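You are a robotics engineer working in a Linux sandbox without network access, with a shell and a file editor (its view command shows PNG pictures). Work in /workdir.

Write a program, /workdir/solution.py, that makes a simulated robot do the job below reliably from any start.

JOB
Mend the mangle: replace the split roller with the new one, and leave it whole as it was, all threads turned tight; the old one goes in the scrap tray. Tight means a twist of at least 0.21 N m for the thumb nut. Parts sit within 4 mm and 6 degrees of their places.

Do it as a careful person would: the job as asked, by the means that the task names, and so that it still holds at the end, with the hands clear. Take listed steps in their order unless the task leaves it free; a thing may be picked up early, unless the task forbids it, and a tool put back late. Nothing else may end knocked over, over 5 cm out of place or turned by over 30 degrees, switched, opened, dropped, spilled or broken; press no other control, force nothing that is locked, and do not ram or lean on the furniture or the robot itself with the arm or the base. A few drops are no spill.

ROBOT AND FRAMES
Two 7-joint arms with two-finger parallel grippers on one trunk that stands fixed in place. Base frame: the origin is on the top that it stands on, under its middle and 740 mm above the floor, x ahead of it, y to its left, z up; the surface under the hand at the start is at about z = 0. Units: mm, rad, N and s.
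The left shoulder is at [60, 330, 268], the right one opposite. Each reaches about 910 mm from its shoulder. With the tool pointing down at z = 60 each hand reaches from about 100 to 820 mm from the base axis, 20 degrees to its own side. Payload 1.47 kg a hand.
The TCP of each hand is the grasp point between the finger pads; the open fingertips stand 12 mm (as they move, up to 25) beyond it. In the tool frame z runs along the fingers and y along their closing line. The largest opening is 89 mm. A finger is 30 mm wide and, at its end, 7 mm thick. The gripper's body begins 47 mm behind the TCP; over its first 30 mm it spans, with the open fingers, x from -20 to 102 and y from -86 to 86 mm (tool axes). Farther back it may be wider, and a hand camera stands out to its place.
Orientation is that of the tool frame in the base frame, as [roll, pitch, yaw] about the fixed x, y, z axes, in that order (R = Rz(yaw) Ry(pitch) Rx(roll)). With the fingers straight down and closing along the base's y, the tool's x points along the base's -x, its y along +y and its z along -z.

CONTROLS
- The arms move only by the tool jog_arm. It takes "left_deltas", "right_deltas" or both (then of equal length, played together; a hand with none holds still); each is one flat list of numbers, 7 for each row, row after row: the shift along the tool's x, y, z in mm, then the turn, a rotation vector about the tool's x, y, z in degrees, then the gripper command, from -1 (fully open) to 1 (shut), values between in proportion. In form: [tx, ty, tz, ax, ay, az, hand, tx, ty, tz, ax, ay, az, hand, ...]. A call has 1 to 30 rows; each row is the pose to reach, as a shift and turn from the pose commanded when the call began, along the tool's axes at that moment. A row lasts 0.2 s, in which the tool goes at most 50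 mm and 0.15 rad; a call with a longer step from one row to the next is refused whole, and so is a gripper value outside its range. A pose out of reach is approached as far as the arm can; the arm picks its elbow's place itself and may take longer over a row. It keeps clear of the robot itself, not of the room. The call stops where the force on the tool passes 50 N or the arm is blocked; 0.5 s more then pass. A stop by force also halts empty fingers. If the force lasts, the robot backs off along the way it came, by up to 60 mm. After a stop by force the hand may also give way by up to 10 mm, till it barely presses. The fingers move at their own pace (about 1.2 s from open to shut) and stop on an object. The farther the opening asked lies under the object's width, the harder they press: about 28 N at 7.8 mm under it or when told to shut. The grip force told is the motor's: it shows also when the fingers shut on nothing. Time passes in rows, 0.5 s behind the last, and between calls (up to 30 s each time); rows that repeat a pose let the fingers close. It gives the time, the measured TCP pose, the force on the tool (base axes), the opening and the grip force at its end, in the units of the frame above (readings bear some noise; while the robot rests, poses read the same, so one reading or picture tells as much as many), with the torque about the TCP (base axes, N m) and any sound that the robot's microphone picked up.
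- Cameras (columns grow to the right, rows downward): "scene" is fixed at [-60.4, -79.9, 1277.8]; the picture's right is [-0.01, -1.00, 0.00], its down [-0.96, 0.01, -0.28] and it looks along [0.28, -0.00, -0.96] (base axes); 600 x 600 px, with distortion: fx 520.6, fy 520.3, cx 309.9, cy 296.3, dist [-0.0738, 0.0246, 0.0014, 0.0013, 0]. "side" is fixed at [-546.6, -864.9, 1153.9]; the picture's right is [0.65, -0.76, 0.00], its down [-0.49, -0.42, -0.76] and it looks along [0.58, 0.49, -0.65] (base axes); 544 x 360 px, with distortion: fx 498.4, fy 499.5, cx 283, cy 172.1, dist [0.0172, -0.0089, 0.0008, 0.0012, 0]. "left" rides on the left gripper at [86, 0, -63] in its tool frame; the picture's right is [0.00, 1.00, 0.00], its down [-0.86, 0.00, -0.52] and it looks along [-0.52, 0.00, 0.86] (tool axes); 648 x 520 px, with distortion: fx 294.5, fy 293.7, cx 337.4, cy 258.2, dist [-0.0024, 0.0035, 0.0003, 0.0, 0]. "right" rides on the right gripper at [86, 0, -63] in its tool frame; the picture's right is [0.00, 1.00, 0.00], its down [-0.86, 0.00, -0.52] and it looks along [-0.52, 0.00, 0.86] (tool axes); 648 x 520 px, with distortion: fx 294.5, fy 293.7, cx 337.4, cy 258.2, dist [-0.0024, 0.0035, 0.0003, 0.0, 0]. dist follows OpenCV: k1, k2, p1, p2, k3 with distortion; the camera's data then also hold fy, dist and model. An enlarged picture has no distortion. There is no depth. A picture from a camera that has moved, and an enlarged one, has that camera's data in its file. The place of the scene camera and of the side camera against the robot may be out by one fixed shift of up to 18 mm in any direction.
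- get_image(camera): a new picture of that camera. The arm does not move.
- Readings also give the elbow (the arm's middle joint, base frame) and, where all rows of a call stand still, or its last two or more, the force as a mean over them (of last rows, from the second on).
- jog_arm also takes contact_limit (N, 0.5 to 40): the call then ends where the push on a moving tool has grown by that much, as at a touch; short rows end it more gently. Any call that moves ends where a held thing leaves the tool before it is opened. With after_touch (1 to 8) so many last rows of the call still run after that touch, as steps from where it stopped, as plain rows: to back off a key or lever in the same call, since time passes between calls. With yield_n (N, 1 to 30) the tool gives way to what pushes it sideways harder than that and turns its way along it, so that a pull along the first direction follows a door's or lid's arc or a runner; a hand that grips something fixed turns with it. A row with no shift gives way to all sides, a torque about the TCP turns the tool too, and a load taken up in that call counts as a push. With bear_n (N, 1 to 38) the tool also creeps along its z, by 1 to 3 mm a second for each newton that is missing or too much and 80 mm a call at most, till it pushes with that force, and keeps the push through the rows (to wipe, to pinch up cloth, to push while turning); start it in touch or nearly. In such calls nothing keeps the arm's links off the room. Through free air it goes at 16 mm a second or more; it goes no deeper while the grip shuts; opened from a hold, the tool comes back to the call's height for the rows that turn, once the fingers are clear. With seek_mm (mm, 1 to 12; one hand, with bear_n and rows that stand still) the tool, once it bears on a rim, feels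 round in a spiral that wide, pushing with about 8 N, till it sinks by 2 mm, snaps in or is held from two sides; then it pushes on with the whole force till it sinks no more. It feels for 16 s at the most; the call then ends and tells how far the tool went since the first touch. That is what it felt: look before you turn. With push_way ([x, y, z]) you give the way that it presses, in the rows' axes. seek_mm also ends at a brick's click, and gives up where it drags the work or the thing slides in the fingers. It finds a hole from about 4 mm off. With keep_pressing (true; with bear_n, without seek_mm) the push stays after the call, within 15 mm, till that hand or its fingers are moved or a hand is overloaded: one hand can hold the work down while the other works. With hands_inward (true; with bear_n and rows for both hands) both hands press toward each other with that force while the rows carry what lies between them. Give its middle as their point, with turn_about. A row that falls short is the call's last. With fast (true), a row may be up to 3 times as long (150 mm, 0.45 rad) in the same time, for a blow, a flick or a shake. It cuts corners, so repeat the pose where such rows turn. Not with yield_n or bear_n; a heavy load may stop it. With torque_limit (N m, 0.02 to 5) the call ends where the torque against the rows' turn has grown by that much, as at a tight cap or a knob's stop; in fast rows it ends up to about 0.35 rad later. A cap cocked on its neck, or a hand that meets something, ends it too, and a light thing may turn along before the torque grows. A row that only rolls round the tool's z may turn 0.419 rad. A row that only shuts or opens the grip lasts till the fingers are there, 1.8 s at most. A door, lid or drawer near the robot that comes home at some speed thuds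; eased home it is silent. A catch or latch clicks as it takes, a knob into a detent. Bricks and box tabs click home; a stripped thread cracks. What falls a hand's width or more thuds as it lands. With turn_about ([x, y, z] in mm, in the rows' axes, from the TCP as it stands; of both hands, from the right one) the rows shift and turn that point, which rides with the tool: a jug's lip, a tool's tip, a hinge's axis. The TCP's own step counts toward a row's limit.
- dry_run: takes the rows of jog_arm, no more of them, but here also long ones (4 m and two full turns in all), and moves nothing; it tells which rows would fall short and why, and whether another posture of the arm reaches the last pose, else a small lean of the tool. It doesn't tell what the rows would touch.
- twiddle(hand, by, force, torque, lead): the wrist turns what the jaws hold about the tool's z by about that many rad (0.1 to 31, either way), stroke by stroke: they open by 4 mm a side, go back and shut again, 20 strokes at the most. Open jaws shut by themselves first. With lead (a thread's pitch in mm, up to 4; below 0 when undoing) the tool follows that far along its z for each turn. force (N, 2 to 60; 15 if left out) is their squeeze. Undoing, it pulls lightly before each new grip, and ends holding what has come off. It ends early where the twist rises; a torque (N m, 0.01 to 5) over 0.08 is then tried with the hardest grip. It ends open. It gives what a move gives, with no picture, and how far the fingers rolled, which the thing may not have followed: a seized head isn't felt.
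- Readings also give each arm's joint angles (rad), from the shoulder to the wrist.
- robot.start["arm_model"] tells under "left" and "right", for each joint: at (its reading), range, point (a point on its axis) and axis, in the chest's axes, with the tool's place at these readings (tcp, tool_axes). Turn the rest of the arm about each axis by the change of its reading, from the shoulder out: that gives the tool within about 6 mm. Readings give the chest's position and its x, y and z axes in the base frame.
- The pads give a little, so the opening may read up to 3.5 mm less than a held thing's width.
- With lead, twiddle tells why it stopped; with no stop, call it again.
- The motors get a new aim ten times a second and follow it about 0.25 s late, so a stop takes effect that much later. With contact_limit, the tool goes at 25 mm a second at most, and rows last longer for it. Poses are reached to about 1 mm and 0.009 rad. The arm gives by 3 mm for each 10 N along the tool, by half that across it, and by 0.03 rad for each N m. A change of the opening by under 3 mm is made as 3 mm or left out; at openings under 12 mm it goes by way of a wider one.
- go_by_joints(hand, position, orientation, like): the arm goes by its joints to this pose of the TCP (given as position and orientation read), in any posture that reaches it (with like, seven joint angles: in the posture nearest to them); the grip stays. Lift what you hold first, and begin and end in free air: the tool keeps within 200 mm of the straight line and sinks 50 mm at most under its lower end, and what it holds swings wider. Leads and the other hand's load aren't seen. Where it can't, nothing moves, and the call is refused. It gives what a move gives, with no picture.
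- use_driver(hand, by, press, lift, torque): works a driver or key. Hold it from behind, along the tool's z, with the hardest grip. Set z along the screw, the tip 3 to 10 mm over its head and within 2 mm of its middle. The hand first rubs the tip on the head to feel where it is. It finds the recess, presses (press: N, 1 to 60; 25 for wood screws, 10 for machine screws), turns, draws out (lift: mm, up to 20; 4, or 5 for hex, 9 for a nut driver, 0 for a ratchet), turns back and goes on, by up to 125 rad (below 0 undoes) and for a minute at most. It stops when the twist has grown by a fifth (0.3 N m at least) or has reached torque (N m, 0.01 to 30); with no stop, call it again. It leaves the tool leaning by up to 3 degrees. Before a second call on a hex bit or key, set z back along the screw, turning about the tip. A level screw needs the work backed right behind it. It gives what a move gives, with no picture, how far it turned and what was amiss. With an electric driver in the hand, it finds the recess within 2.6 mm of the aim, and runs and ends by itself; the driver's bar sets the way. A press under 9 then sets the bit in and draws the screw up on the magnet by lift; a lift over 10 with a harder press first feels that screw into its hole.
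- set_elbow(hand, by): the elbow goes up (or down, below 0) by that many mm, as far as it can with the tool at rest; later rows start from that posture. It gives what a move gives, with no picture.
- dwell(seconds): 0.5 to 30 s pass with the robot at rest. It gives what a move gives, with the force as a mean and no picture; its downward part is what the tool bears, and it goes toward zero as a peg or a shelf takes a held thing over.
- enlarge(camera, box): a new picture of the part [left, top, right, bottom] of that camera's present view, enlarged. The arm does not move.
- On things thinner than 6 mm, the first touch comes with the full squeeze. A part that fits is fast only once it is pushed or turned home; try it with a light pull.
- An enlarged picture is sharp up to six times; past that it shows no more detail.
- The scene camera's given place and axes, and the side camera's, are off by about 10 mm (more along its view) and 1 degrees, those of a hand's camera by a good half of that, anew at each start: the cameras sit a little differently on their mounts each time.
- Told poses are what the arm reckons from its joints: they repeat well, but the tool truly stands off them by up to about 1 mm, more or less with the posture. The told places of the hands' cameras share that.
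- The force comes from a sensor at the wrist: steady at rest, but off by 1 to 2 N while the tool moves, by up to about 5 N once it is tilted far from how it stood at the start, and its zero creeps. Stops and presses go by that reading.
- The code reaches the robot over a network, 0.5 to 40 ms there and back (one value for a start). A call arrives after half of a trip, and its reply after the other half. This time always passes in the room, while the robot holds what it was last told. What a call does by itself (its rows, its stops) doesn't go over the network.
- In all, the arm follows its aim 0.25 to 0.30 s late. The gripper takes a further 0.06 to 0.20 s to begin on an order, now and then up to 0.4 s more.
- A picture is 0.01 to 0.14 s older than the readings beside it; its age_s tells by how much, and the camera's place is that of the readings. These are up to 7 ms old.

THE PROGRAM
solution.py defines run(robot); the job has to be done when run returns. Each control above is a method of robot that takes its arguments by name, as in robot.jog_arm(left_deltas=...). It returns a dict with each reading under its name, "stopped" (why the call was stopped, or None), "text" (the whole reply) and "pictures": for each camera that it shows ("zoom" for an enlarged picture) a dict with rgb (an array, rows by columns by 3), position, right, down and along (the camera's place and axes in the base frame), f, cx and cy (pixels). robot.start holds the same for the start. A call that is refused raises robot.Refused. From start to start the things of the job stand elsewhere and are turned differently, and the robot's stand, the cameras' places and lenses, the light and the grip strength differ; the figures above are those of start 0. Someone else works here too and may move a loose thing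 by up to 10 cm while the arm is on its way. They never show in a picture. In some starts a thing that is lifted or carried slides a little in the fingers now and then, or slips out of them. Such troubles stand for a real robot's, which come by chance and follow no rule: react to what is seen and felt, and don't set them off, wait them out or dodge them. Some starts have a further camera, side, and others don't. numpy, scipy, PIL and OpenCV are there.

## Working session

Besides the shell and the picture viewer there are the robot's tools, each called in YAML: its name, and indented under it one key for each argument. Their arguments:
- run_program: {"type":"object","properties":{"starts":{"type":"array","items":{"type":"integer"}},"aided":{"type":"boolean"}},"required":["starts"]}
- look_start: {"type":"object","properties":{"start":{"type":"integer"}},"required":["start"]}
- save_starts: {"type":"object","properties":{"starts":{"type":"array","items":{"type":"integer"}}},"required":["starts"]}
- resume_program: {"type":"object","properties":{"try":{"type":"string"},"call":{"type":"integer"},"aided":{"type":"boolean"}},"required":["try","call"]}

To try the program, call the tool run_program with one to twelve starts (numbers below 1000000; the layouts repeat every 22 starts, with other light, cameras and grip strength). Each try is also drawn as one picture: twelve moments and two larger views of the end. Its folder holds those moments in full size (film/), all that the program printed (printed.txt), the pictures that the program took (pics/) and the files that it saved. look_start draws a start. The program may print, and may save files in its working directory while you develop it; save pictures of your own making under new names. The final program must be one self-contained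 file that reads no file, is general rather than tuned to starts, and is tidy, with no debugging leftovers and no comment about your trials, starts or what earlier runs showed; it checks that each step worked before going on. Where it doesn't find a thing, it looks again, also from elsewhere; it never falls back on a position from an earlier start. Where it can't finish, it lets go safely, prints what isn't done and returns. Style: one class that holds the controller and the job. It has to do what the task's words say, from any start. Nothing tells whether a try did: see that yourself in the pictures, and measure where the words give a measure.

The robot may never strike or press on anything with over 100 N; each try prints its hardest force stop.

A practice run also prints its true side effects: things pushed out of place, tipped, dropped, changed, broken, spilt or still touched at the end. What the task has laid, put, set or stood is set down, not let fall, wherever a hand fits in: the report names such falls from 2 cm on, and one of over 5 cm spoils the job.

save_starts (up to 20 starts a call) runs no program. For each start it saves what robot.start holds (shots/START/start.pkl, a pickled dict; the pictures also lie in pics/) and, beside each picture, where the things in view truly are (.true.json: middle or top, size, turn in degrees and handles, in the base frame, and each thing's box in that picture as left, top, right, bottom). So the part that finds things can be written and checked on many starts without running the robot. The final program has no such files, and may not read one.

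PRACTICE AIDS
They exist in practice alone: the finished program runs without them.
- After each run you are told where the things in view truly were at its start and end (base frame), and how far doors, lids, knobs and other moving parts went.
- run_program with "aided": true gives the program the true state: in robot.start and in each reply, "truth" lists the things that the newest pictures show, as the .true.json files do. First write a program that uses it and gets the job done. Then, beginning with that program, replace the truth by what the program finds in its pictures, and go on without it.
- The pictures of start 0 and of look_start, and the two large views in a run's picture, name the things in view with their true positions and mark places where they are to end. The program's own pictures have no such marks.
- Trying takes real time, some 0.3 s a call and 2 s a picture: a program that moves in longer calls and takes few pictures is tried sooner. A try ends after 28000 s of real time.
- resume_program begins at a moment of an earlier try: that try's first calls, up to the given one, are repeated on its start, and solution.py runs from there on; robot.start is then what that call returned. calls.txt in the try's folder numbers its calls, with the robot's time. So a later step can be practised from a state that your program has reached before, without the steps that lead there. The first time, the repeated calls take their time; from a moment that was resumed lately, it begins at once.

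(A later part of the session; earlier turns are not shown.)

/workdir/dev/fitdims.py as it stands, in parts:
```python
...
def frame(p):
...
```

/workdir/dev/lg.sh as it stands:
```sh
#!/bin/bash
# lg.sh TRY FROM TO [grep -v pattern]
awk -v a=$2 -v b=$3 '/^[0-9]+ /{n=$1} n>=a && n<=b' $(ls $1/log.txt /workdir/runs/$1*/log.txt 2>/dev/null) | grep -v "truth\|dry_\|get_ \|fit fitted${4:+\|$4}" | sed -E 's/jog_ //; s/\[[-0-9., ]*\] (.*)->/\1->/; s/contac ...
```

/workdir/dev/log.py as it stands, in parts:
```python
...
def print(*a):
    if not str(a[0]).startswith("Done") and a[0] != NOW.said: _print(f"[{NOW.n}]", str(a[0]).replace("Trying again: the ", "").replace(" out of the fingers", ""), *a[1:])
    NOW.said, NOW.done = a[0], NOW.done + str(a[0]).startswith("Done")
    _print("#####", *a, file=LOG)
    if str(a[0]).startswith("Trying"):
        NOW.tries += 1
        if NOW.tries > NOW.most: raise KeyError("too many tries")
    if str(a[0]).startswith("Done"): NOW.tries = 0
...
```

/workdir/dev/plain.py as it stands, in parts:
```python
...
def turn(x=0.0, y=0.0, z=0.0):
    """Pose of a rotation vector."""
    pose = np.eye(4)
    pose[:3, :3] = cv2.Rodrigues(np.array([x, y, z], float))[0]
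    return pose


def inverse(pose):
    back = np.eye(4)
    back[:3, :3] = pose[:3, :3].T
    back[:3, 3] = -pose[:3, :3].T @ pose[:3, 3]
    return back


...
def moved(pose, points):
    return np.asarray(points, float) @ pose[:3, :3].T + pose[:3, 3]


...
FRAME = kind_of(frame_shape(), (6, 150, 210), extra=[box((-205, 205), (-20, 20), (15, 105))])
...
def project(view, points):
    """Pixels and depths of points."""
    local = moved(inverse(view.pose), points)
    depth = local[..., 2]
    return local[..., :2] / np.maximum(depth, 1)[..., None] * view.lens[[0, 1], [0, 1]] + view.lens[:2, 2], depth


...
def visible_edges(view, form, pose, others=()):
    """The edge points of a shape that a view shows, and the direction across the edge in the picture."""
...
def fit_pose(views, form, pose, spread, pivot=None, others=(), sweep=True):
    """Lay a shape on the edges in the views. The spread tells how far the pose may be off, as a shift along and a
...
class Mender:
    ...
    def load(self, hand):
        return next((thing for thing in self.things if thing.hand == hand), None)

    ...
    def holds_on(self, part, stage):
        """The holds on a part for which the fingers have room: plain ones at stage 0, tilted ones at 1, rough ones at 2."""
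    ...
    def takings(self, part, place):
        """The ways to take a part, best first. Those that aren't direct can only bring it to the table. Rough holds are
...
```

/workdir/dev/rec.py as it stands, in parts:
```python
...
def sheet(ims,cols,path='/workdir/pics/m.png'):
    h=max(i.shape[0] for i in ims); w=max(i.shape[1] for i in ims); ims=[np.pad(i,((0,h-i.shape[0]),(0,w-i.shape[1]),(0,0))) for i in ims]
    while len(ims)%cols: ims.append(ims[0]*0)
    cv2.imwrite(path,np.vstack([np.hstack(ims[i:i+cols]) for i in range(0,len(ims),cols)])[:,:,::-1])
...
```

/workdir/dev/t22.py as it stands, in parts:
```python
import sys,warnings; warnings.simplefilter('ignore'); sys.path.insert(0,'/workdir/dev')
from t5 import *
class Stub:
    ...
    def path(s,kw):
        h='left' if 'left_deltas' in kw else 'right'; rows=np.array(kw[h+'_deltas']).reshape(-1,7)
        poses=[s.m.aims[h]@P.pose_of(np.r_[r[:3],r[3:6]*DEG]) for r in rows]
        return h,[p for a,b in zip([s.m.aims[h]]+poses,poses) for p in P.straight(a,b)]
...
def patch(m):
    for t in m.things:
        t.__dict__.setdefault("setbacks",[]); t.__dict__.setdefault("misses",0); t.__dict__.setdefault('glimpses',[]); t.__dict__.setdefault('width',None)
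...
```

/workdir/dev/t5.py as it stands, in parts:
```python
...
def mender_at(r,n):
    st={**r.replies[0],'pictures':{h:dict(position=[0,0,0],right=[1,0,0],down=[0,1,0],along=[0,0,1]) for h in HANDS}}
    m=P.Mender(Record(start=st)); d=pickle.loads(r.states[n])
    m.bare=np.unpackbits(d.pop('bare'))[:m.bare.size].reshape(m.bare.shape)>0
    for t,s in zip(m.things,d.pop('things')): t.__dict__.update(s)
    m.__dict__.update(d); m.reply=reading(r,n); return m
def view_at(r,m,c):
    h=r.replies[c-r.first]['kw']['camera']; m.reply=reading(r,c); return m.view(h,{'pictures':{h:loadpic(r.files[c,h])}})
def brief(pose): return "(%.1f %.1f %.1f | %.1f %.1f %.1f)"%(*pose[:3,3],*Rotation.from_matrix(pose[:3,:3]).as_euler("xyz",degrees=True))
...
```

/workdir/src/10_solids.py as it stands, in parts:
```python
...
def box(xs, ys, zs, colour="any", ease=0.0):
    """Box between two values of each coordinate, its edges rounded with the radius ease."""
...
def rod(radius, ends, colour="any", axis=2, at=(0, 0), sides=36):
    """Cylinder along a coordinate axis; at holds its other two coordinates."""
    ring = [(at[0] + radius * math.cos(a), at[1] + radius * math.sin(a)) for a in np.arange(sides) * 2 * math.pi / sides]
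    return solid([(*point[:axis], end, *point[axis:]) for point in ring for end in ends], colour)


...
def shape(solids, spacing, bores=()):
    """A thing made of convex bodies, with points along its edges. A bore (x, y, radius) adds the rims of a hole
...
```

```bash
cd /workdir; W=200 dev/lg.sh 040_start173 46 95 "fit measure\|mangle (" | head -70; cat src/50_grips.py
```

```text
46 t117 R take>unscrew 5r {'cl': 5} -> [134.7,1.8,256.0] (-0.0 -0.1 -140.6) F[0.3,0.3,-0.5] T[-0.05,0.05,0.0] w29.5 
47 t118 R rise>move 3r {'cl': 8.6} -> [134.8,2.0,266.9] (-0.0 -0.1 -140.6) F[0.2,0.1,-0.5] T[0.0,0.03,0.0] w29.5 
48 t119 R rise>move 1r -> [134.8,1.9,281.9] (-0.1 -0.1 -140.6) F[0.9,0.0,-0.5] T[0.0,0.12,-0.02] w29.5 
50 t121 R carry>go 9r -> [248.9,35.9,209.9] (0.1 -0.1 -168.9) F[0.5,0.1,-0.1] T[-0.02,0.08,0.0] w0.0 STOP 5 (right hand): the held thing left the tool; the commanded pose is now the measured one
##### Trying again: the first thumb nut has slipped out of the fingers.
51 t122 R back_off>grip 1r -> [249.0,36.0,210.1] (0.0 0.0 -168.9) F[0.57,0.1,0.49] T[-0.01,0.09,0.01] w41.9 
53 t124 R bring>back_off 3r -> [249.1,35.7,284.9] (-0.1 0.1 -168.9) F[0.5,0.1,0.0] T[-0.01,0.08,0.0] w41.9 
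55 t126 R look_at>go 6r -> [113.9,-42.2,340.0] (-0.1 0.0 -150.1) F[0.2,0.1,0.3] T[-0.01,0.01,0.0] w41.9 
 find first thumb nut True 260 [56] (161.1 77.5 14.9 | 90.0 0.0 -172.4) was (248.9 35.8 0.0 | 0.0 0.0 -168.9) shares [1.0,0.83,0.76]
 find scrap tray True 150 [56] (310.8 217.8 0.0 | 0.0 0.0 168.9) was (308.4 218.1 0.0 | 0.0 0.0 168.9) shares [0.94,0.93,0.51]
58 t129 R look_at>go 7r -> [4.7,77.7,340.3] (0.4 0.0 -180.0) F[0.5,-0.1,0.3] T[0.03,0.08,-0.01] w41.9 
 find first thumb nut True 260 [59] (156.4 98.6 14.9 | 90.0 0.0 -16.6) was (161.1 77.5 14.9 | 90.0 0.0 -172.4) shares [0.74,0.72,0.68]
 find scrap tray True 150 [59] (308.1 217.5 0.0 | 0.0 0.0 169.1) was (310.8 217.8 0.0 | 0.0 0.0 168.9) shares [0.96,0.64,0.63]
61 t132 R look_at>go 3r -> [0.9,99.1,340.1] (-0.3 0.0 -179.9) F[0.9,0.0,0.1] T[-0.01,0.13,-0.01] w41.9 
 find first thumb nut True 260 [62] (152.0 79.1 14.9 | 90.0 0.0 172.0) was (156.4 98.6 14.9 | 90.0 0.0 -16.6) shares [0.82,0.79,0.71]
 find scrap tray True 150 [62] (308.9 217.4 0.0 | 0.0 0.0 169.1) was (308.1 217.5 0.0 | 0.0 0.0 169.1) shares [0.95,0.64]
64 t135 R look_at>go 3r -> [-3.6,78.4,339.7] (-0.3 0.0 -180.0) F[0.15,-0.3,0.04] T[0.03,0.03,-0.01] w41.9 
 find first thumb nut True 260 [65] (149.2 80.3 14.9 | 90.0 -0.0 158.4) was (152.0 79.1 14.9 | 90.0 0.0 172.0) shares [0.81,0.64,0.62]
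 find scrap tray True 150 [65] (308.2 216.7 0.0 | 0.0 0.0 169.0) was (308.9 217.4 0.0 | 0.0 0.0 169.1) shares [0.96,0.95,0.67]
67 t138 R look_at>go 3r -> [-6.4,80.5,339.6] (-0.3 0.0 -179.9) F[0.6,0.0,0.5] T[-0.01,0.09,0.0] w41.9 
 find first thumb nut True 260 [68] (149.9 80.4 14.9 | 90.0 0.0 158.7) was (149.2 80.3 14.9 | 90.0 -0.0 158.4) shares [0.87,0.63,0.61]
 find scrap tray True 150 [68] (308.6 217.6 0.0 | 0.0 0.0 169.0) was (308.2 216.7 0.0 | 0.0 0.0 169.0) shares [0.96,0.95,0.65]
70 t141 R look_at>go 3r -> [-6.3,80.4,339.7] (-0.3 0.0 -180.0) F[0.5,0.0,0.3] T[0.0,0.08,0.0] w41.9 
 find first thumb nut True 260 [71] (151.2 79.4 14.9 | 90.0 -0.0 167.1) was (149.9 80.4 14.9 | 90.0 0.0 158.7) shares [0.76,0.75,0.73]
 find scrap tray True 150 [71] (309.2 217.0 0.0 | 0.0 0.0 168.9) was (308.6 217.6 0.0 | 0.0 0.0 169.0) shares [0.96,0.65,0.64]
##### Trying again: no hand gets to the first thumb nut.
73 t144 R look_at>go 3r -> [-3.7,79.1,340.3] (0.4 -0.1 180.0) F[0.1,0.5,0.1] T[-0.07,0.02,0.0] w41.9 
 find first thumb nut True 260 [74] (149.6 79.4 14.9 | 90.0 -0.0 161.6) was (151.2 79.4 14.9 | 90.0 -0.0 167.1) shares [0.76,0.75,0.73]
 find scrap tray True 150 [74] (308.5 216.8 0.0 | 0.0 0.0 169.0) was (309.2 217.0 0.0 | 0.0 0.0 168.9) shares [0.96,0.65,0.64]
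76 t147 R look_at>go 3r -> [-5.6,79.5,340.3] (0.4 -0.1 180.0) F[0.4,0.2,0.0] T[-0.02,0.07,0.01] w41.9 
 find first thumb nut True 260 [77] (150.5 79.9 14.9 | 90.0 -0.0 164.8) was (149.6 79.4 14.9 | 90.0 -0.0 161.6) shares [0.81,0.8,0.75]
 find scrap tray True 150 [77] (308.9 217.0 0.0 | 0.0 0.0 169.0) was (308.5 216.8 0.0 | 0.0 0.0 169.0) shares [0.95,0.63,0.62]
79 t151 R look_at>go 3r -> [-5.5,79.5,340.0] (0.2 0.0 180.0) F[0.5,0.1,0.5] T[-0.02,0.07,0.0] w41.9 
 find first thumb nut True 260 [80] (154.7 77.7 14.9 | 90.0 0.0 179.5) was (150.5 79.9 14.9 | 90.0 -0.0 164.8) shares [0.81,0.77,0.73]
 find scrap tray True 150 [80] (309.3 216.6 0.0 | 0.0 0.0 168.9) was (308.9 217.0 0.0 | 0.0 0.0 169.0) shares [0.97,0.96,0.65]
82 t154 R look_at>go 2r -> [-1.1,77.6,340.1] (0.1 0.0 180.0) F[0.3,0.2,0.0] T[-0.02,0.04,0.01] w41.9 
 find first thumb nut True 260 [83] (152.1 79.6 14.9 | 90.0 0.0 172.2) was (154.7 77.7 14.9 | 90.0 0.0 179.5) shares [0.8,0.79,0.73]
 find scrap tray True 150 [83] (309.1 217.2 0.0 | 0.0 0.0 169.0) was (309.3 216.6 0.0 | 0.0 0.0 168.9) shares [0.96,0.63,0.62]
85 t157 R look_at>go 3r -> [-4.0,79.5,339.9] (0.2 0.0 180.0) F[0.8,0.0,0.1] T[0.0,0.12,-0.01] w41.9 
 find first thumb nut True 260 [86] (155.8 97.3 14.9 | 90.0 0.0 -10.8) was (152.1 79.6 14.9 | 90.0 0.0 172.2) shares [0.79,0.77,0.68]
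 find scrap tray True 150 [86] (309.7 216.3 0.0 | 0.0 0.0 168.9) was (309.1 217.2 0.0 | 0.0 0.0 169.0) shares [0.96,0.95,0.65]
##### Trying again: no hand gets to the first thumb nut.
88 t160 R look_at>go 3r -> [0.5,97.6,340.0] (0.2 0.0 180.0) F[0.2,-0.2,0.1] T[0.03,0.04,0.0] w41.9 
 find first thumb nut True 260 [89] (157.2 100.4 14.9 | 90.0 0.0 -14.0) was (155.8 97.3 14.9 | 90.0 0.0 -10.8) shares [0.83,0.81,0.75]
 find scrap tray True 150 [89] (309.8 216.7 0.0 | 0.0 0.0 169.0) was (309.7 216.3 0.0 | 0.0 0.0 168.9) shares [0.95,0.62]
91 t164 R look_at>go 2r -> [1.7,100.7,339.7] (0.2 0.0 180.0) F[0.2,0.2,0.3] T[-0.03,0.04,0.0] w41.9 
 find first thumb nut True 260 [92] (153.1 77.7 14.9 | 90.0 0.0 177.5) was (157.2 100.4 14.9 | 90.0 0.0 -14.0) shares [0.85,0.82,0.64]
 find scrap tray True 150 [92] (309.1 216.3 0.0 | 0.0 0.0 169.0) was (309.8 216.7 0.0 | 0.0 0.0 169.0) shares [0.96,0.95,0.64]
94 t166 R look_at>go 3r -> [-3.0,78.0,340.6] (0.0 0.1 180.0) F[0.0,0.0,0.1] T[0.01,0.0,-0.01] w41.9 
 find first thumb nut True 260 [95] (154.5 100.6 14.9 | 90.0 0.0 -6.4) was (153.1 77.7 14.9 | 90.0 0.0 177.5) shares [0.79,0.78,0.77]
 find scrap tray True 150 [95] (309.3 216.5 0.0 | 0.0 0.0 169.0) was (309.1 216.3 0.0 | 0.0 0.0 169.0) shares [0.96,0.95,0.66]
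# ---------------------------------------------------------------------------------------------- grips

def grips_of(kind, tilted):
    """Tool poses in a part's own frame with what each costs: the plain ones, or also those that lean along the part."""
    pitches = np.array([0, 12, -12, 24, -24, 36, 48]) * DEG if tilted else (0,)
    offsets = (0, -18, -36, 18) if tilted and kind is ROLLER else (0,)
    grips = []
    for yaw, pitch, offset in itertools.product(kind.headings, pitches, offsets):
        pinch = hanging(0, 0, kind.pinch, yaw) @ shift(x=kind.along + offset) @ turn(y=pitch)
        grips.append((pinch @ shift(z=-kind.depth - 10 * abs(pitch)), 6 * abs(pitch) + abs(offset) / 9))
    return grips


def room_under(kind, tool):
    balls = hand_balls(kind.width)
    return (moved(tool, balls[:, :3])[:, 2] - balls[:, 3]).min()


def is_workable(kind, tool, room):
    """Whether a hand points down enough to work on the table, with its closing line level and some room under it."""
    return tool[2, 2] < -0.55 and abs(tool[2, 1]) < 0.1 and room_under(kind, tool) > room


def best_rest(kind, grip, room=-3.5):
    """The most upright way in which a part can be set down with a grip. A spring that is held upside down is set
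    on an edge, from which it tips onto its side."""
    rest = min(kind.rests, key=lambda rest: tilt(rest) + 10 * (not is_workable(kind, rest @ grip, room)))
    edge = resting(kind.form, turn(x=128 * DEG))
    return edge if kind is SPRING and tilt(rest) > 2.5 and room_under(kind, edge @ grip) > 0 else rest


def is_toppled(kind, pose):
    return len(kind.rests) > 1 and tilt(pose) > 0.5


def righting_grips(kind, pose):
    """Tool poses in the frame of a toppled part. Those cost least with which it can be set down most upright.
    The spring can't be: from its side it is taken by the clip's top and bottom, and goes into the mangle from a level hand."""
    if kind is SPRING and tilt(pose) > 2.5:
        return [(upright(0, 0, 13.5 - fingertip(kind.width), yaw), 0) for yaw in kind.headings]
    if kind is SPRING:
        lying = shift(z=kind.pinch) @ turn(x=-math.pi / 2)
        return [(lying @ hanging(0, 0, 0, yaw) @ turn(y=pitch) @ shift(z=-19.5 - 14 * abs(pitch)), 6 * abs(pitch))
                for pitch, yaw in itertools.product(np.radians([0, 15, -15, 30]), kind.headings)]
    grips = []
    for yaw, pitch in itertools.product(np.arange(4) * 90 * DEG, np.arange(5, 360, 10) * DEG):
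        centred = hanging(0, 0, kind.pinch - 3 * (kind is BLOCK), yaw) @ turn(y=pitch)
        for offset, depth in itertools.product((0, 5, 11), (20, 22.5)) if (pose @ centred)[2, 0] > -0.1 else ():
            grip = centred @ shift(x=offset, z=-depth)
            if is_workable(kind, pose @ grip, 1.5):
                grips.append((grip, 15 * tilt(best_rest(kind, grip, -1)) + offset / 10 + (depth - 20) / 2))
    return sorted(grips, key=lambda entry: entry[1])


def same_poses(kind, pose, tilted):
    """The poses that a round part may as well be said to have, with what it costs to take it so."""
    if kind is NUT:
        return [(pose @ turn(z=angle), 0) for angle in np.arange(12) * 30 * DEG]
    if kind is ROLLER and tilted:
        return [(pose @ turn(x=angle), 6 * abs(angle)) for angle in np.arange(-4, 5) * 8 * DEG]
    return [(pose, 0)]


def proper_holds(kind, pose, tilted):
    """Ways to grip a part: the tool's pose for each, and as its grip that pose in the frame of the held part. With a
    direct one the part may go straight to its place."""
    if is_toppled(kind, pose):
        grips, poses = [] if tilted else righting_grips(kind, pose), [(pose, 0)]
    else:
        grips, poses = grips_of(kind, tilted), same_poses(kind, pose, tilted)
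    direct = not is_toppled(kind, pose) or kind is SPRING and tilt(pose) < 2.5
    return [Record(tool=same @ grip, grip=grip, cost=cost + extra, width=kind.width, opening=kind.width + 12,
                   direct=direct, rough=False) for grip, cost in grips for same, extra in poses]


def rough_holds(kind, pose, spare):
    """Holds that do to fetch a part out of a tight place: across any pair of its faces, off its middle, with the
    fingertips alone, or askew so that the fingers turn the part as they close."""
    holds, centre = [], shift(*kind.middle)
    leans = [turn(*way * 0.3) for way in np.r_[np.eye(3), -np.eye(3)]] if kind is BLOCK else []
    leans += [turn(x=0.2), turn(x=-0.2)] * (kind is BAR or kind is SPRING)
    poses = same_poses(kind, pose, True) + [(pose @ centre @ lean @ inverse(centre), 5) for lean in leans]
    facings = [turn(*np.radians(closing)) @ turn(y=pitch) @ turn(z=yaw)
               for closing, pitch, yaw in itertools.product(kind.closings, np.arange(24) * 15 * DEG, (0, math.pi))]
    for (same, extra), facing in itertools.product(poses, facings):
        lean = math.pi - tilt(same @ facing)
        if lean > 0.8 or is_long(kind) and abs(facing[0, 2]) > 0.3:
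            continue
        points = moved(inverse(same @ centre @ facing) @ pose, kind.form.points)
        for offset in np.arange(-2, 3) * kind.offset:
            across, deep = points[np.abs(points[:, 0] - offset) < 15, 1:].T
            for tip, cost in (((deep.min() + deep.max()) / 2 + 3, 4), (deep.max() - 3, 0)):
                tip = min(tip, deep.min() + 30)
                low, high = across[deep < tip].min(initial=99), across[deep < tip].max(initial=-99)
                width = 2 * round((high - low) / 2)
                if 5 < width < 65:
                    grip = centre @ facing @ shift(offset, (low + high) / 2, tip - fingertip(width))
                    holds.append(Record(tool=same @ grip, grip=grip, cost=cost + extra + 8 * lean + 3 * abs(offset) / kind.offset,
                                        width=width, opening=width + spare, direct=kind is ROLLER, rough=True))
    return holds


def aligned(kind, pose, like):
    """A round part's pose, spun about its own axis to be most like another."""
    if kind is NUT:
        return pose @ turn(z=heading(inverse(pose) @ like))
    return pose


def is_near(kind, a, b, distance, angle):
    apart = gap(a, aligned(kind, b, a))
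    return apart[0] < distance and apart[1] < angle


def same_seats(kind, seat):
    """The poses that are as good as a part's seat."""
    return [seat @ turn(z=angle) for angle in np.arange(0, 6.2, kind.repeat or 30 * DEG)]


def backed(tool, by):
    """A tool pose drawn back as steeply as the fingers slide along what lies between them."""
    way = UP - tool[2, 1] * tool[:3, 1] - tool[2, 1] ** 2 * tool[:3, 2]
    return shift(*way * by / np.linalg.norm(way)) @ tool


def is_long(kind):
    return bool(kind.boxes[:, 1, 0].max() > 100)


def hover_height(kind):
    """The height of a part's origin at which it passes clear over the studs."""
    return 254 - kind.boxes[:, 0, 2].min()


def thread_height(turns):
    """How far a nut stands over its seat after so many turns of undoing."""
    return np.clip(turns, 0, THREAD_TURNS) * THREAD_PITCH


def viewpoint(target, yaw, height, slant):
    """The hanging tool pose at a height from which the hand's camera sees a point, slant times as far ahead as below."""
    return hanging(target[0], target[1], height, yaw) @ shift(x=slant * (height + 63 - target[2]) - 86)


def travel_time(start, goal):
    distance, angle = gap(start, goal)
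    return max(distance / 220, angle / 0.7)


def path_time(path, laden):
    """The seconds that a path takes. With a load they count the more, the higher it is carried."""
    return sum(0.2 + 0.6 * laden * (pose[2, 3] / 280) ** 2 for pose in path)


def crowding(room, wanted):
    """Cost of a narrow place; endless where there is no room."""
    return np.where(room > 0, 4 * np.maximum(1 - room / wanted, 0) ** 2, np.inf)
```

View /workdir/runs/040_start173/film.png

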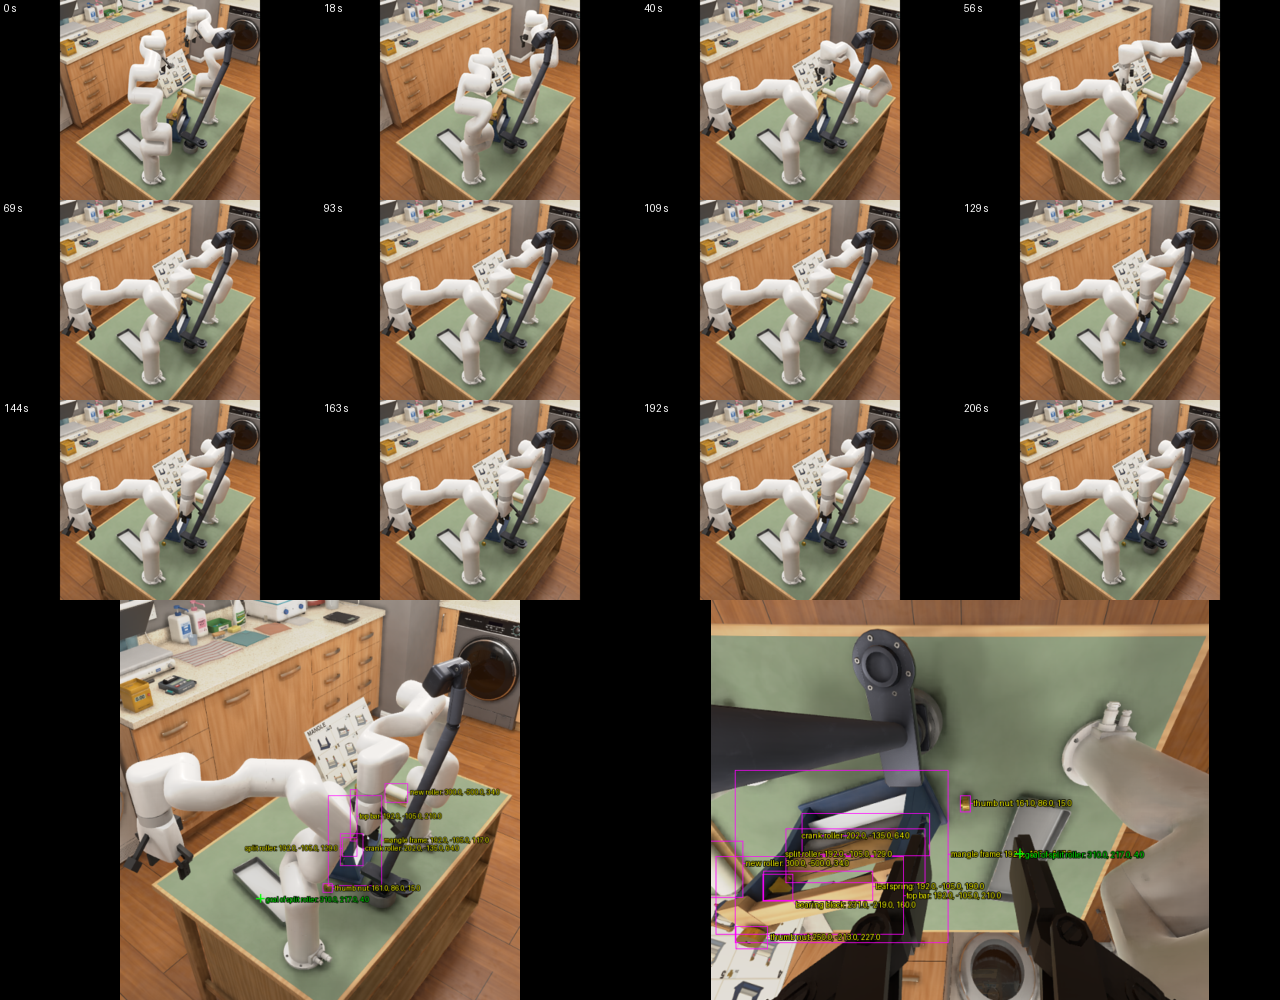

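```bash
cd /workdir && cat > /tmp/d5.py <<'E'
import sys; sys.path.insert(0,'/workdir/dev')
from t22 import *
r=load('040_start173')
m=mender_at(r,58); patch(m); Stub(m); part=m.things[4]
print(brief(part.pose), brief(inverse(m.frame.pose)@part.pose), brief(m.frame.pose))
def show():
    for st in range(3): print(st,len(m.holds_on(part,st)),end='; ')
    t=m.takings(part,None); print(len(t), [(x.hand,round(x.cost),brief(x.hold.tool)) for x in t[:2]])
show(); part.misses=2; show()
B=P.FRAME.boxes; P.FRAME.boxes=B[:-1]; part.misses=0; show(); part.misses=2; show()
ims=[]
for name in ('040_start173','040_start170','040_start178'):
    r=load(name); m=mender_at(r,40)
    for c in sorted({k[0] for k in r.files if 5<k[0]<34}):
        v=view_at(r,m,c)
        for end in (1,-1):
            p=moved(m.frame.pose,(end*170,0,55)); q,d=project(v,p)
            if 30<q[0]<618 and 30<q[1]<490:
                S=160;k=S/2/(70*v.lens[0,0]/d); M=np.array([[k,0,S/2-k*q[0]],[0,k,S/2-k*q[1]]]); im=cv2.warpAffine(v.rgb,M,(S,S),flags=cv2.INTER_CUBIC)
                cv2.putText(im,'%s %d %d'%(name[-3:],c,end),(3,14),0,0.5,(0,0,255),1); ims.append(im)
sheet(ims,8)
E
python3 /tmp/d5.py; sed -n 1,60p src/35_search.py
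```

```text
(161.1 77.5 14.9 | 90.0 0.0 -172.4) (183.1 -29.6 14.9 | 90.0 -0.0 78.7) (192.5 -105.3 -0.0 | -0.0 -0.0 108.9)
0 0; 1 0; 2 0; 0 []
0 0; 1 0; 2 0; 0 []
0 29; 1 0; 2 85; 12 [('right', 86, '(159.4 90.1 34.8 | 180.0 5.0 97.6)'), ('right', 86, '(158.8 95.0 34.4 | 180.0 5.0 97.6)')]
0 29; 1 0; 2 85; 44 [('right', 86, '(159.4 90.1 34.8 | 180.0 5.0 97.6)'), ('right', 86, '(158.8 95.0 34.4 | 180.0 5.0 97.6)')]
# --------------------------------------------------------------------------------------------- search

def colour_masks(view):
    """Sort the pixels by their colour against the table's, which is the greenest large area. Brass is
    yellow, or else a small island of glare on the table."""
    logs = np.log(cv2.GaussianBlur(view.rgb.astype(np.float32), (0, 0), 1.0) + 6)
    tints = logs @ np.array([[1, 0, 0], [-1, -1, 1], [0, 1, 0]], np.float32)
    some = tints[::4, ::4].reshape(-1, 3)
    some = some[some[:, 2] >= np.percentile(some[:, 2], 20)]
    green = -some[:, 0] - 0.45 * some[:, 1]
    table = np.median(some[green >= np.percentile(green, 85)], axis=0)
    for _ in range(3):
        apart = np.abs(some - table)[:, :2].max(1)
        table = np.median(some[apart <= apart.min() + 0.05], axis=0)
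    red, blue, light = np.moveaxis(tints - table, 2, 0)
    bare = (np.hypot(red, blue) < 0.08) & (light > -0.7)
    grey = (red > 0.04) & (red < 0.22) & (blue > 0.07) & (blue < 0.3)
    _, islands, stats, _ = cv2.connectedComponentsWithStats((~bare).astype(np.uint8))
    glare = (stats[:, [cv2.CC_STAT_WIDTH, cv2.CC_STAT_HEIGHT]].max(1) < 70)[islands] & ~bare & (light > 0.05)
    masks = {"table": bare, "any": ~bare, "blue": (blue - 1.5 * red > 0.2) & (light < -0.2), "wood": (red > 0.1) & (blue < 0.06),
             "pale": grey & (light > -0.6), "grey": grey & (light < -0.3),
             "brass": (red > 0.08) & (blue < -0.1 - 0.8 * red) & (light > -1.5) | glare}
    masks["gleam"] = masks["brass"] | (red > 0.08) & (red < 0.22) & (blue < 0.15) & (light > 0.05)
    return {colour: mask.astype(np.uint8) for colour, mask in masks.items()}


def unhidden(view, things):
    """Mask of the pixels that show neither the robot nor the things, given as (shape, pose)."""
    mask = np.ones(view.rgb.shape[:2], np.uint8)
    for pixel, depth, radius in zip(*project(view, view.balls.centres), view.balls.radii):
        if depth > radius + 30:
            cv2.circle(mask, tuple(pixel.astype(int).tolist()), int(1.25 * radius * view.lens[0, 0] / depth), 0, -1)
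    for form, pose in (*things, *view.covers):
        for body in form.solids:
            pixels, depth = project(view, moved(pose, body.corners))
            if (depth > 5).sum() > 2:
                cv2.fillConvexPoly(mask, cv2.convexHull(pixels[depth > 5].astype(np.int32)), 0)
    return cv2.erode(mask, np.ones((5, 5), np.uint8))


def lookalikes(colour, things):
    """Those bodies of things, given as (shape, pose), that may show a colour; bare metal may show any grey."""
    alike = (colour, None) if colour in ("pale", "grey") else (colour,)
    return [(Record(solids=[body for body in form.solids if body.colour in alike]), pose) for form, pose in things]


def marked_share(views, marks, points, others):
    """The share of the points in sight that fall on the marked pixels of the views."""
    flags = []
    for view, mark in zip(views, marks):
        seen = in_picture(view, points) & ~hidden(view.pose[:3, 3], points, [*others, *view.covers]) & ~behind_robot(view, points)
        columns, rows = np.rint(project(view, points[seen])[0]).astype(int).T
        flags += list(mark[rows, columns])
    return np.mean(flags or 1)


def grid_of(xs, ys):
    return np.dstack([*np.meshgrid(xs, ys), np.zeros((len(ys), len(xs)))])
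```

View /workdir/pics/m.png

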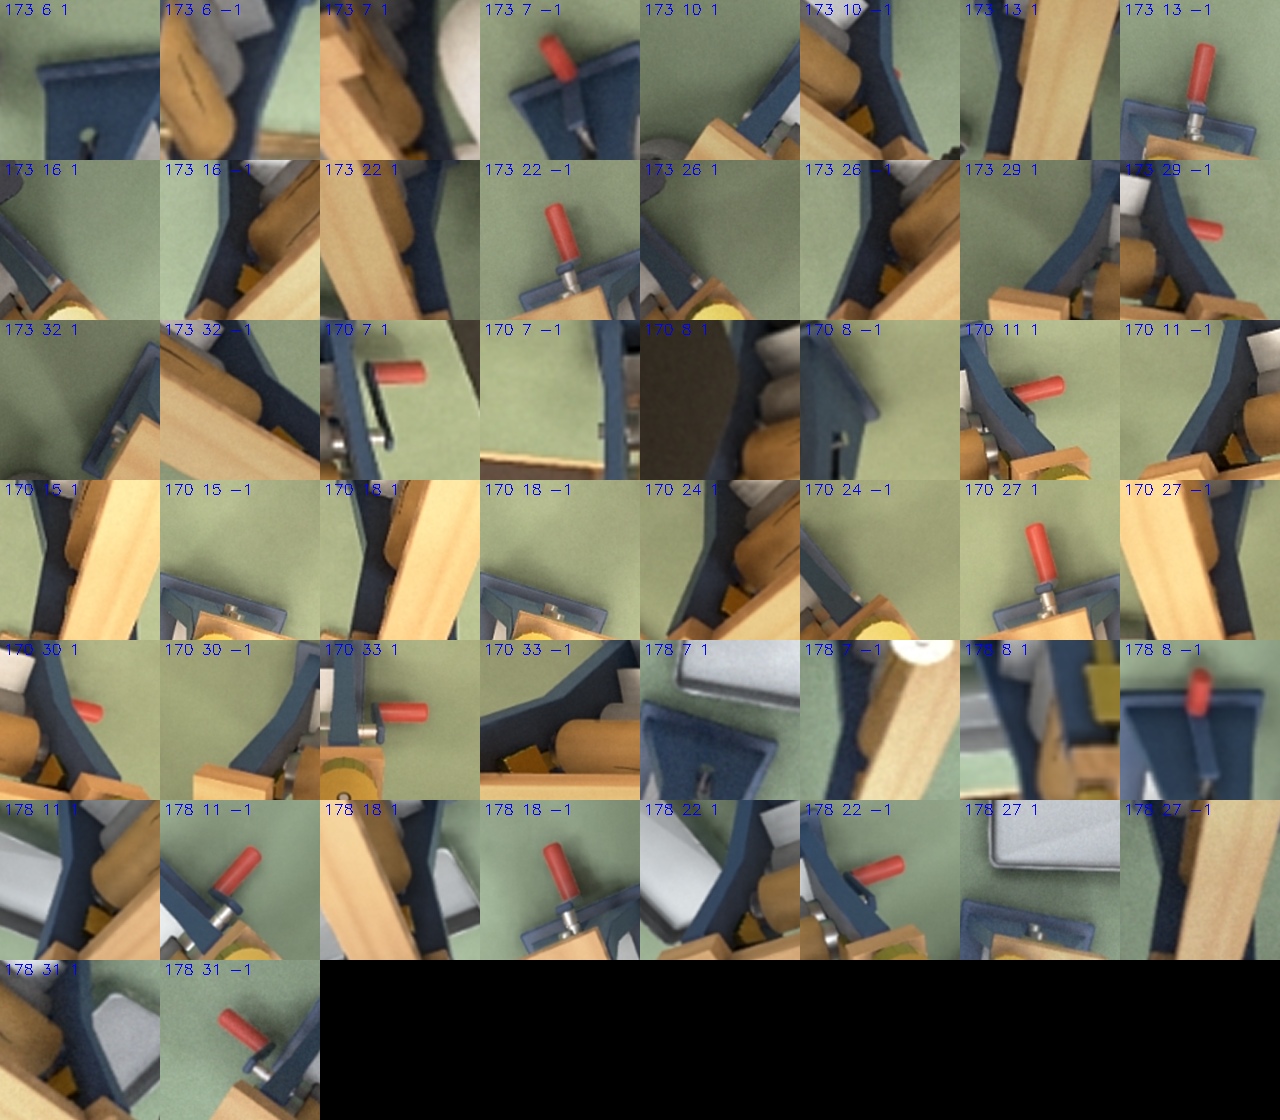

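```bash
cd /workdir && cat > /tmp/d6.py <<'E'
import sys; sys.path.insert(0,'/workdir/dev')
from t22 import *
ims=[]
form=shape([rod(8,(152,198),'red',axis=0,at=(0,30)), box((144,150),(-8,8),(22,93),'blue')],2)
for name,end,cs in (('040_start173',-1,(7,13,22,29)),('040_start170',1,(7,11,27,33)),('040_start178',-1,(8,11,22,31))):
    r=load(name); m=mender_at(r,40); vs=[view_at(r,m,c) for c in cs]
    pose=m.frame.pose@turn(z=0 if end>0 else math.pi)
    h=shape([rod(8,(152,198),'red',axis=0,at=(0,30))],2)
    fit=fit_pose(vs,h,pose,[5,3,6,1e-4,1e-4,1e-4]); print(name,brief(inverse(pose)@fit.pose),fit.share)
    for v in vs:
        p=moved(pose,(165,0,50)); q,d=project(v,p)
        S=300;k=S/2/(60*v.lens[0,0]/d); M=np.array([[k,0,S/2-k*q[0]],[0,k,S/2-k*q[1]]]); im=cv2.warpAffine(v.rgb,M,(S,S),flags=cv2.INTER_CUBIC)
        e=visible_edges(v,form,pose,[(m.frame.form,m.frame.pose)])
        for x in e.pixels: cv2.circle(im,tuple(int(t) for t in np.rint(M@(*x,1))),1,(255,255,0),-1)
        ims.append(im)
sheet(ims,4)
E
python3 /tmp/d6.py; grep -n "boxes" src/*.py | cut -c1-170; sed -n 1,105p src/10_solids.py
```

```text
040_start173 (-0.2 -0.7 -1.5 | -0.0 0.0 -0.0) 0.6554878048780488
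040_start170 (-0.6 -0.2 -0.2 | -0.0 0.0 -0.0) 0.8006134969325154
040_start178 (-1.3 -0.8 1.2 | 0.0 -0.0 -0.0) 0.7042682926829268
src/20_things.py:61:    The boxes round its bodies, and the extra ones, are what the arms keep clear of. Its rests are the poses in
src/20_things.py:63:    boxes = np.array([(body.corners.min(0), body.corners.max(0)) for body in (*form.solids, *extra)])
src/20_things.py:65:    return Record(form=form, levels=levels, repeat=repeat, boxes=boxes, rests=rests,
src/20_things.py:100:LEAFLET.boxes = np.array([((-215, 0.59 * z - 102, 0), (215, 102, z + 45)) for z in range(0, 265, 45)])
src/40_arms.py:74:def room_to_boxes(centres, radii, boxes, pose):
src/40_arms.py:75:    """Distance from balls to the nearest of some boxes; it is exact only where it is small."""
src/40_arms.py:80:    room = distance(local, boxes[:, 0].min(0), boxes[:, 1].max(0))
src/40_arms.py:82:    room[near] = distance(local[near][:, None], boxes[:, 0], boxes[:, 1]).min(1)
src/50_grips.py:127:    return bool(kind.boxes[:, 1, 0].max() > 100)
src/50_grips.py:132:    return 254 - kind.boxes[:, 0, 2].min()
src/60_mender.py:171:                room = np.minimum(room, room_to_boxes(centres, radii, thing.kind.boxes, thing.pose))
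src/60_mender.py:561:                bounds = np.c_[thing.kind.boxes[:, 0].min(0), thing.kind.boxes[:, 1].max(0)]
src/60_mender.py:576:            costs = base + 4 * crowding(room[cells[..., 1], cells[..., 0]].min(1) - 12 - part.kind.boxes[:, 1, 1].max(), 60)
src/60_mender.py:701:        over = backed(tool, kind.depth + 14 + kind.boxes[:, 1, 2].max() - kind.pinch)
src/60_mender.py:1014:            if loose and room_to_boxes(points, np.zeros(len(points)), thing.kind.boxes, thing.pose).min() < 150:
src/60_mender.py:1020:        return all(room_to_boxes(points, np.zeros(len(points)), thing.kind.boxes, thing.pose).min() > 25
# --------------------------------------------------------------------------------------------- shapes

def solid(points, colour="any"):
    """Convex body with its face planes, and its edges with the normals of the faces beside them."""
    points = np.asarray(points, float)
    hull = ConvexHull(points)
    edges = []
    for face, neighbours in enumerate(hull.neighbors):
        for corner, other in enumerate(neighbours):
            normals = hull.equations[[face, other], :3]
            if face < other and normals[0] @ normals[1] < 0.99999:
                edges.append((points[np.delete(hull.simplices[face], corner)], normals))
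    corners = points[hull.vertices]
    middle = (corners.min(0) + corners.max(0)) / 2
    return Record(corners=corners, planes=np.unique(hull.equations.round(6), axis=0), edges=edges, middle=middle,
                  radius=np.linalg.norm(corners - middle, axis=1).max(), colour=colour)


def box(xs, ys, zs, colour="any", ease=0.0):
    """Box between two values of each coordinate, its edges rounded with the radius ease."""
    corners = np.array(list(itertools.product(xs, ys, zs)), float)
    if ease:
        outward = np.sign(corners - corners.mean(0))
        bulges = np.r_[np.eye(3), (1 - np.eye(3)) / math.sqrt(2)]
        corners = ((corners - ease * outward)[:, None] + ease * outward[:, None] * bulges).reshape(-1, 3)
    return solid(corners, colour)


def rod(radius, ends, colour="any", axis=2, at=(0, 0), sides=36):
    """Cylinder along a coordinate axis; at holds its other two coordinates."""
    ring = [(at[0] + radius * math.cos(a), at[1] + radius * math.sin(a)) for a in np.arange(sides) * 2 * math.pi / sides]
    return solid([(*point[:axis], end, *point[axis:]) for point in ring for end in ends], colour)


def depth_in(body, points):
    """How far points lie inside a convex body; below 0 outside."""
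    return -(points @ body.planes[:, :3].T + body.planes[:, 3]).max(1)


def intrusion(points, things):
    """How deep points reach into things, given as (shape, pose)."""
    return max(depth_in(body, moved(inverse(pose), points)).max() for form, pose in things for body in form.solids)


def resting(form, pose):
    """A pose raised or lowered till a shape touches the table."""
    return raised(pose, -moved(pose, form.corners)[:, 2].min())


def shape(solids, spacing, bores=()):
    """A thing made of convex bodies, with points along its edges. A bore (x, y, radius) adds the rims of a hole
    that goes through it from top to bottom."""
    marks = []
    for body in solids:
        found = []
        for (a, b), normals in body.edges:
            length = np.linalg.norm(b - a)
            count = round(length / spacing + 0.3)
            for share in (np.arange(count) + 0.5) / count:
                found.append([a + share * (b - a), (b - a) / length, *normals])
        found = np.array(found)
        for other in solids:
            if other is not body:
                found = found[depth_in(other, found[:, 0]) < -0.05]
        marks.append(found)
    corners = np.concatenate([body.corners for body in solids])
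    for (x, y, radius), (z, out) in itertools.product(bores, ((corners[:, 2].max(), UP), (corners[:, 2].min(), -UP))):
        marks.append([[(x + radius * math.cos(a), y + radius * math.sin(a), z), (-math.sin(a), math.cos(a), 0), out, out]
                      for a in np.arange(16) * math.pi / 8])
    marks = np.concatenate(marks)
    bend = (marks[:, 2] * marks[:, 3]).sum(1)
    return Record(solids=solids, points=marks[:, 0], tangents=marks[:, 1], normals=marks[:, 2:],
                  sharp=(bend < 0.5) | (bend > 0.99999), corners=corners)


def inner_points(form):
    """Points scattered through the bodies of a shape that have a colour."""
    points = np.random.default_rng(0).uniform(form.corners.min(0), form.corners.max(0), (9000, 3))
    return points[np.any([depth_in(body, points) > 0.8 for body in form.solids if body.colour], axis=0)]


def outposts_of(points, count=40):
    """Those of the points that lie as far from each other as they can."""
    chosen, apart = [], np.linalg.norm(points - points.mean(0), axis=1)
    for _ in range(count):
        chosen.append(points[apart.argmax()])
        apart = np.linalg.norm(points[:, None] - chosen, axis=2).min(1)
    return np.array(chosen)


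def joined(things):
    """One shape made of several, given as (shape, pose)."""
    solids = []
    for form, pose in things:
        for body in form.solids:
            normals = body.planes[:, :3] @ pose[:3, :3].T
            solids.append(Record(planes=np.c_[normals, body.planes[:, 3] - normals @ pose[:3, 3]], radius=body.radius,
                                 middle=moved(pose, body.middle), corners=moved(pose, body.corners), colour=body.colour))
    return Record(solids=solids, corners=np.concatenate([body.corners for body in solids]),
                  points=np.concatenate([moved(pose, form.points) for form, pose in things]),
                  tangents=np.concatenate([form.tangents @ pose[:3, :3].T for form, pose in things]),
                  normals=np.concatenate([form.normals @ pose[:3, :3].T for form, pose in things]),
                  sharp=np.concatenate([form.sharp for form, _ in things]))
```

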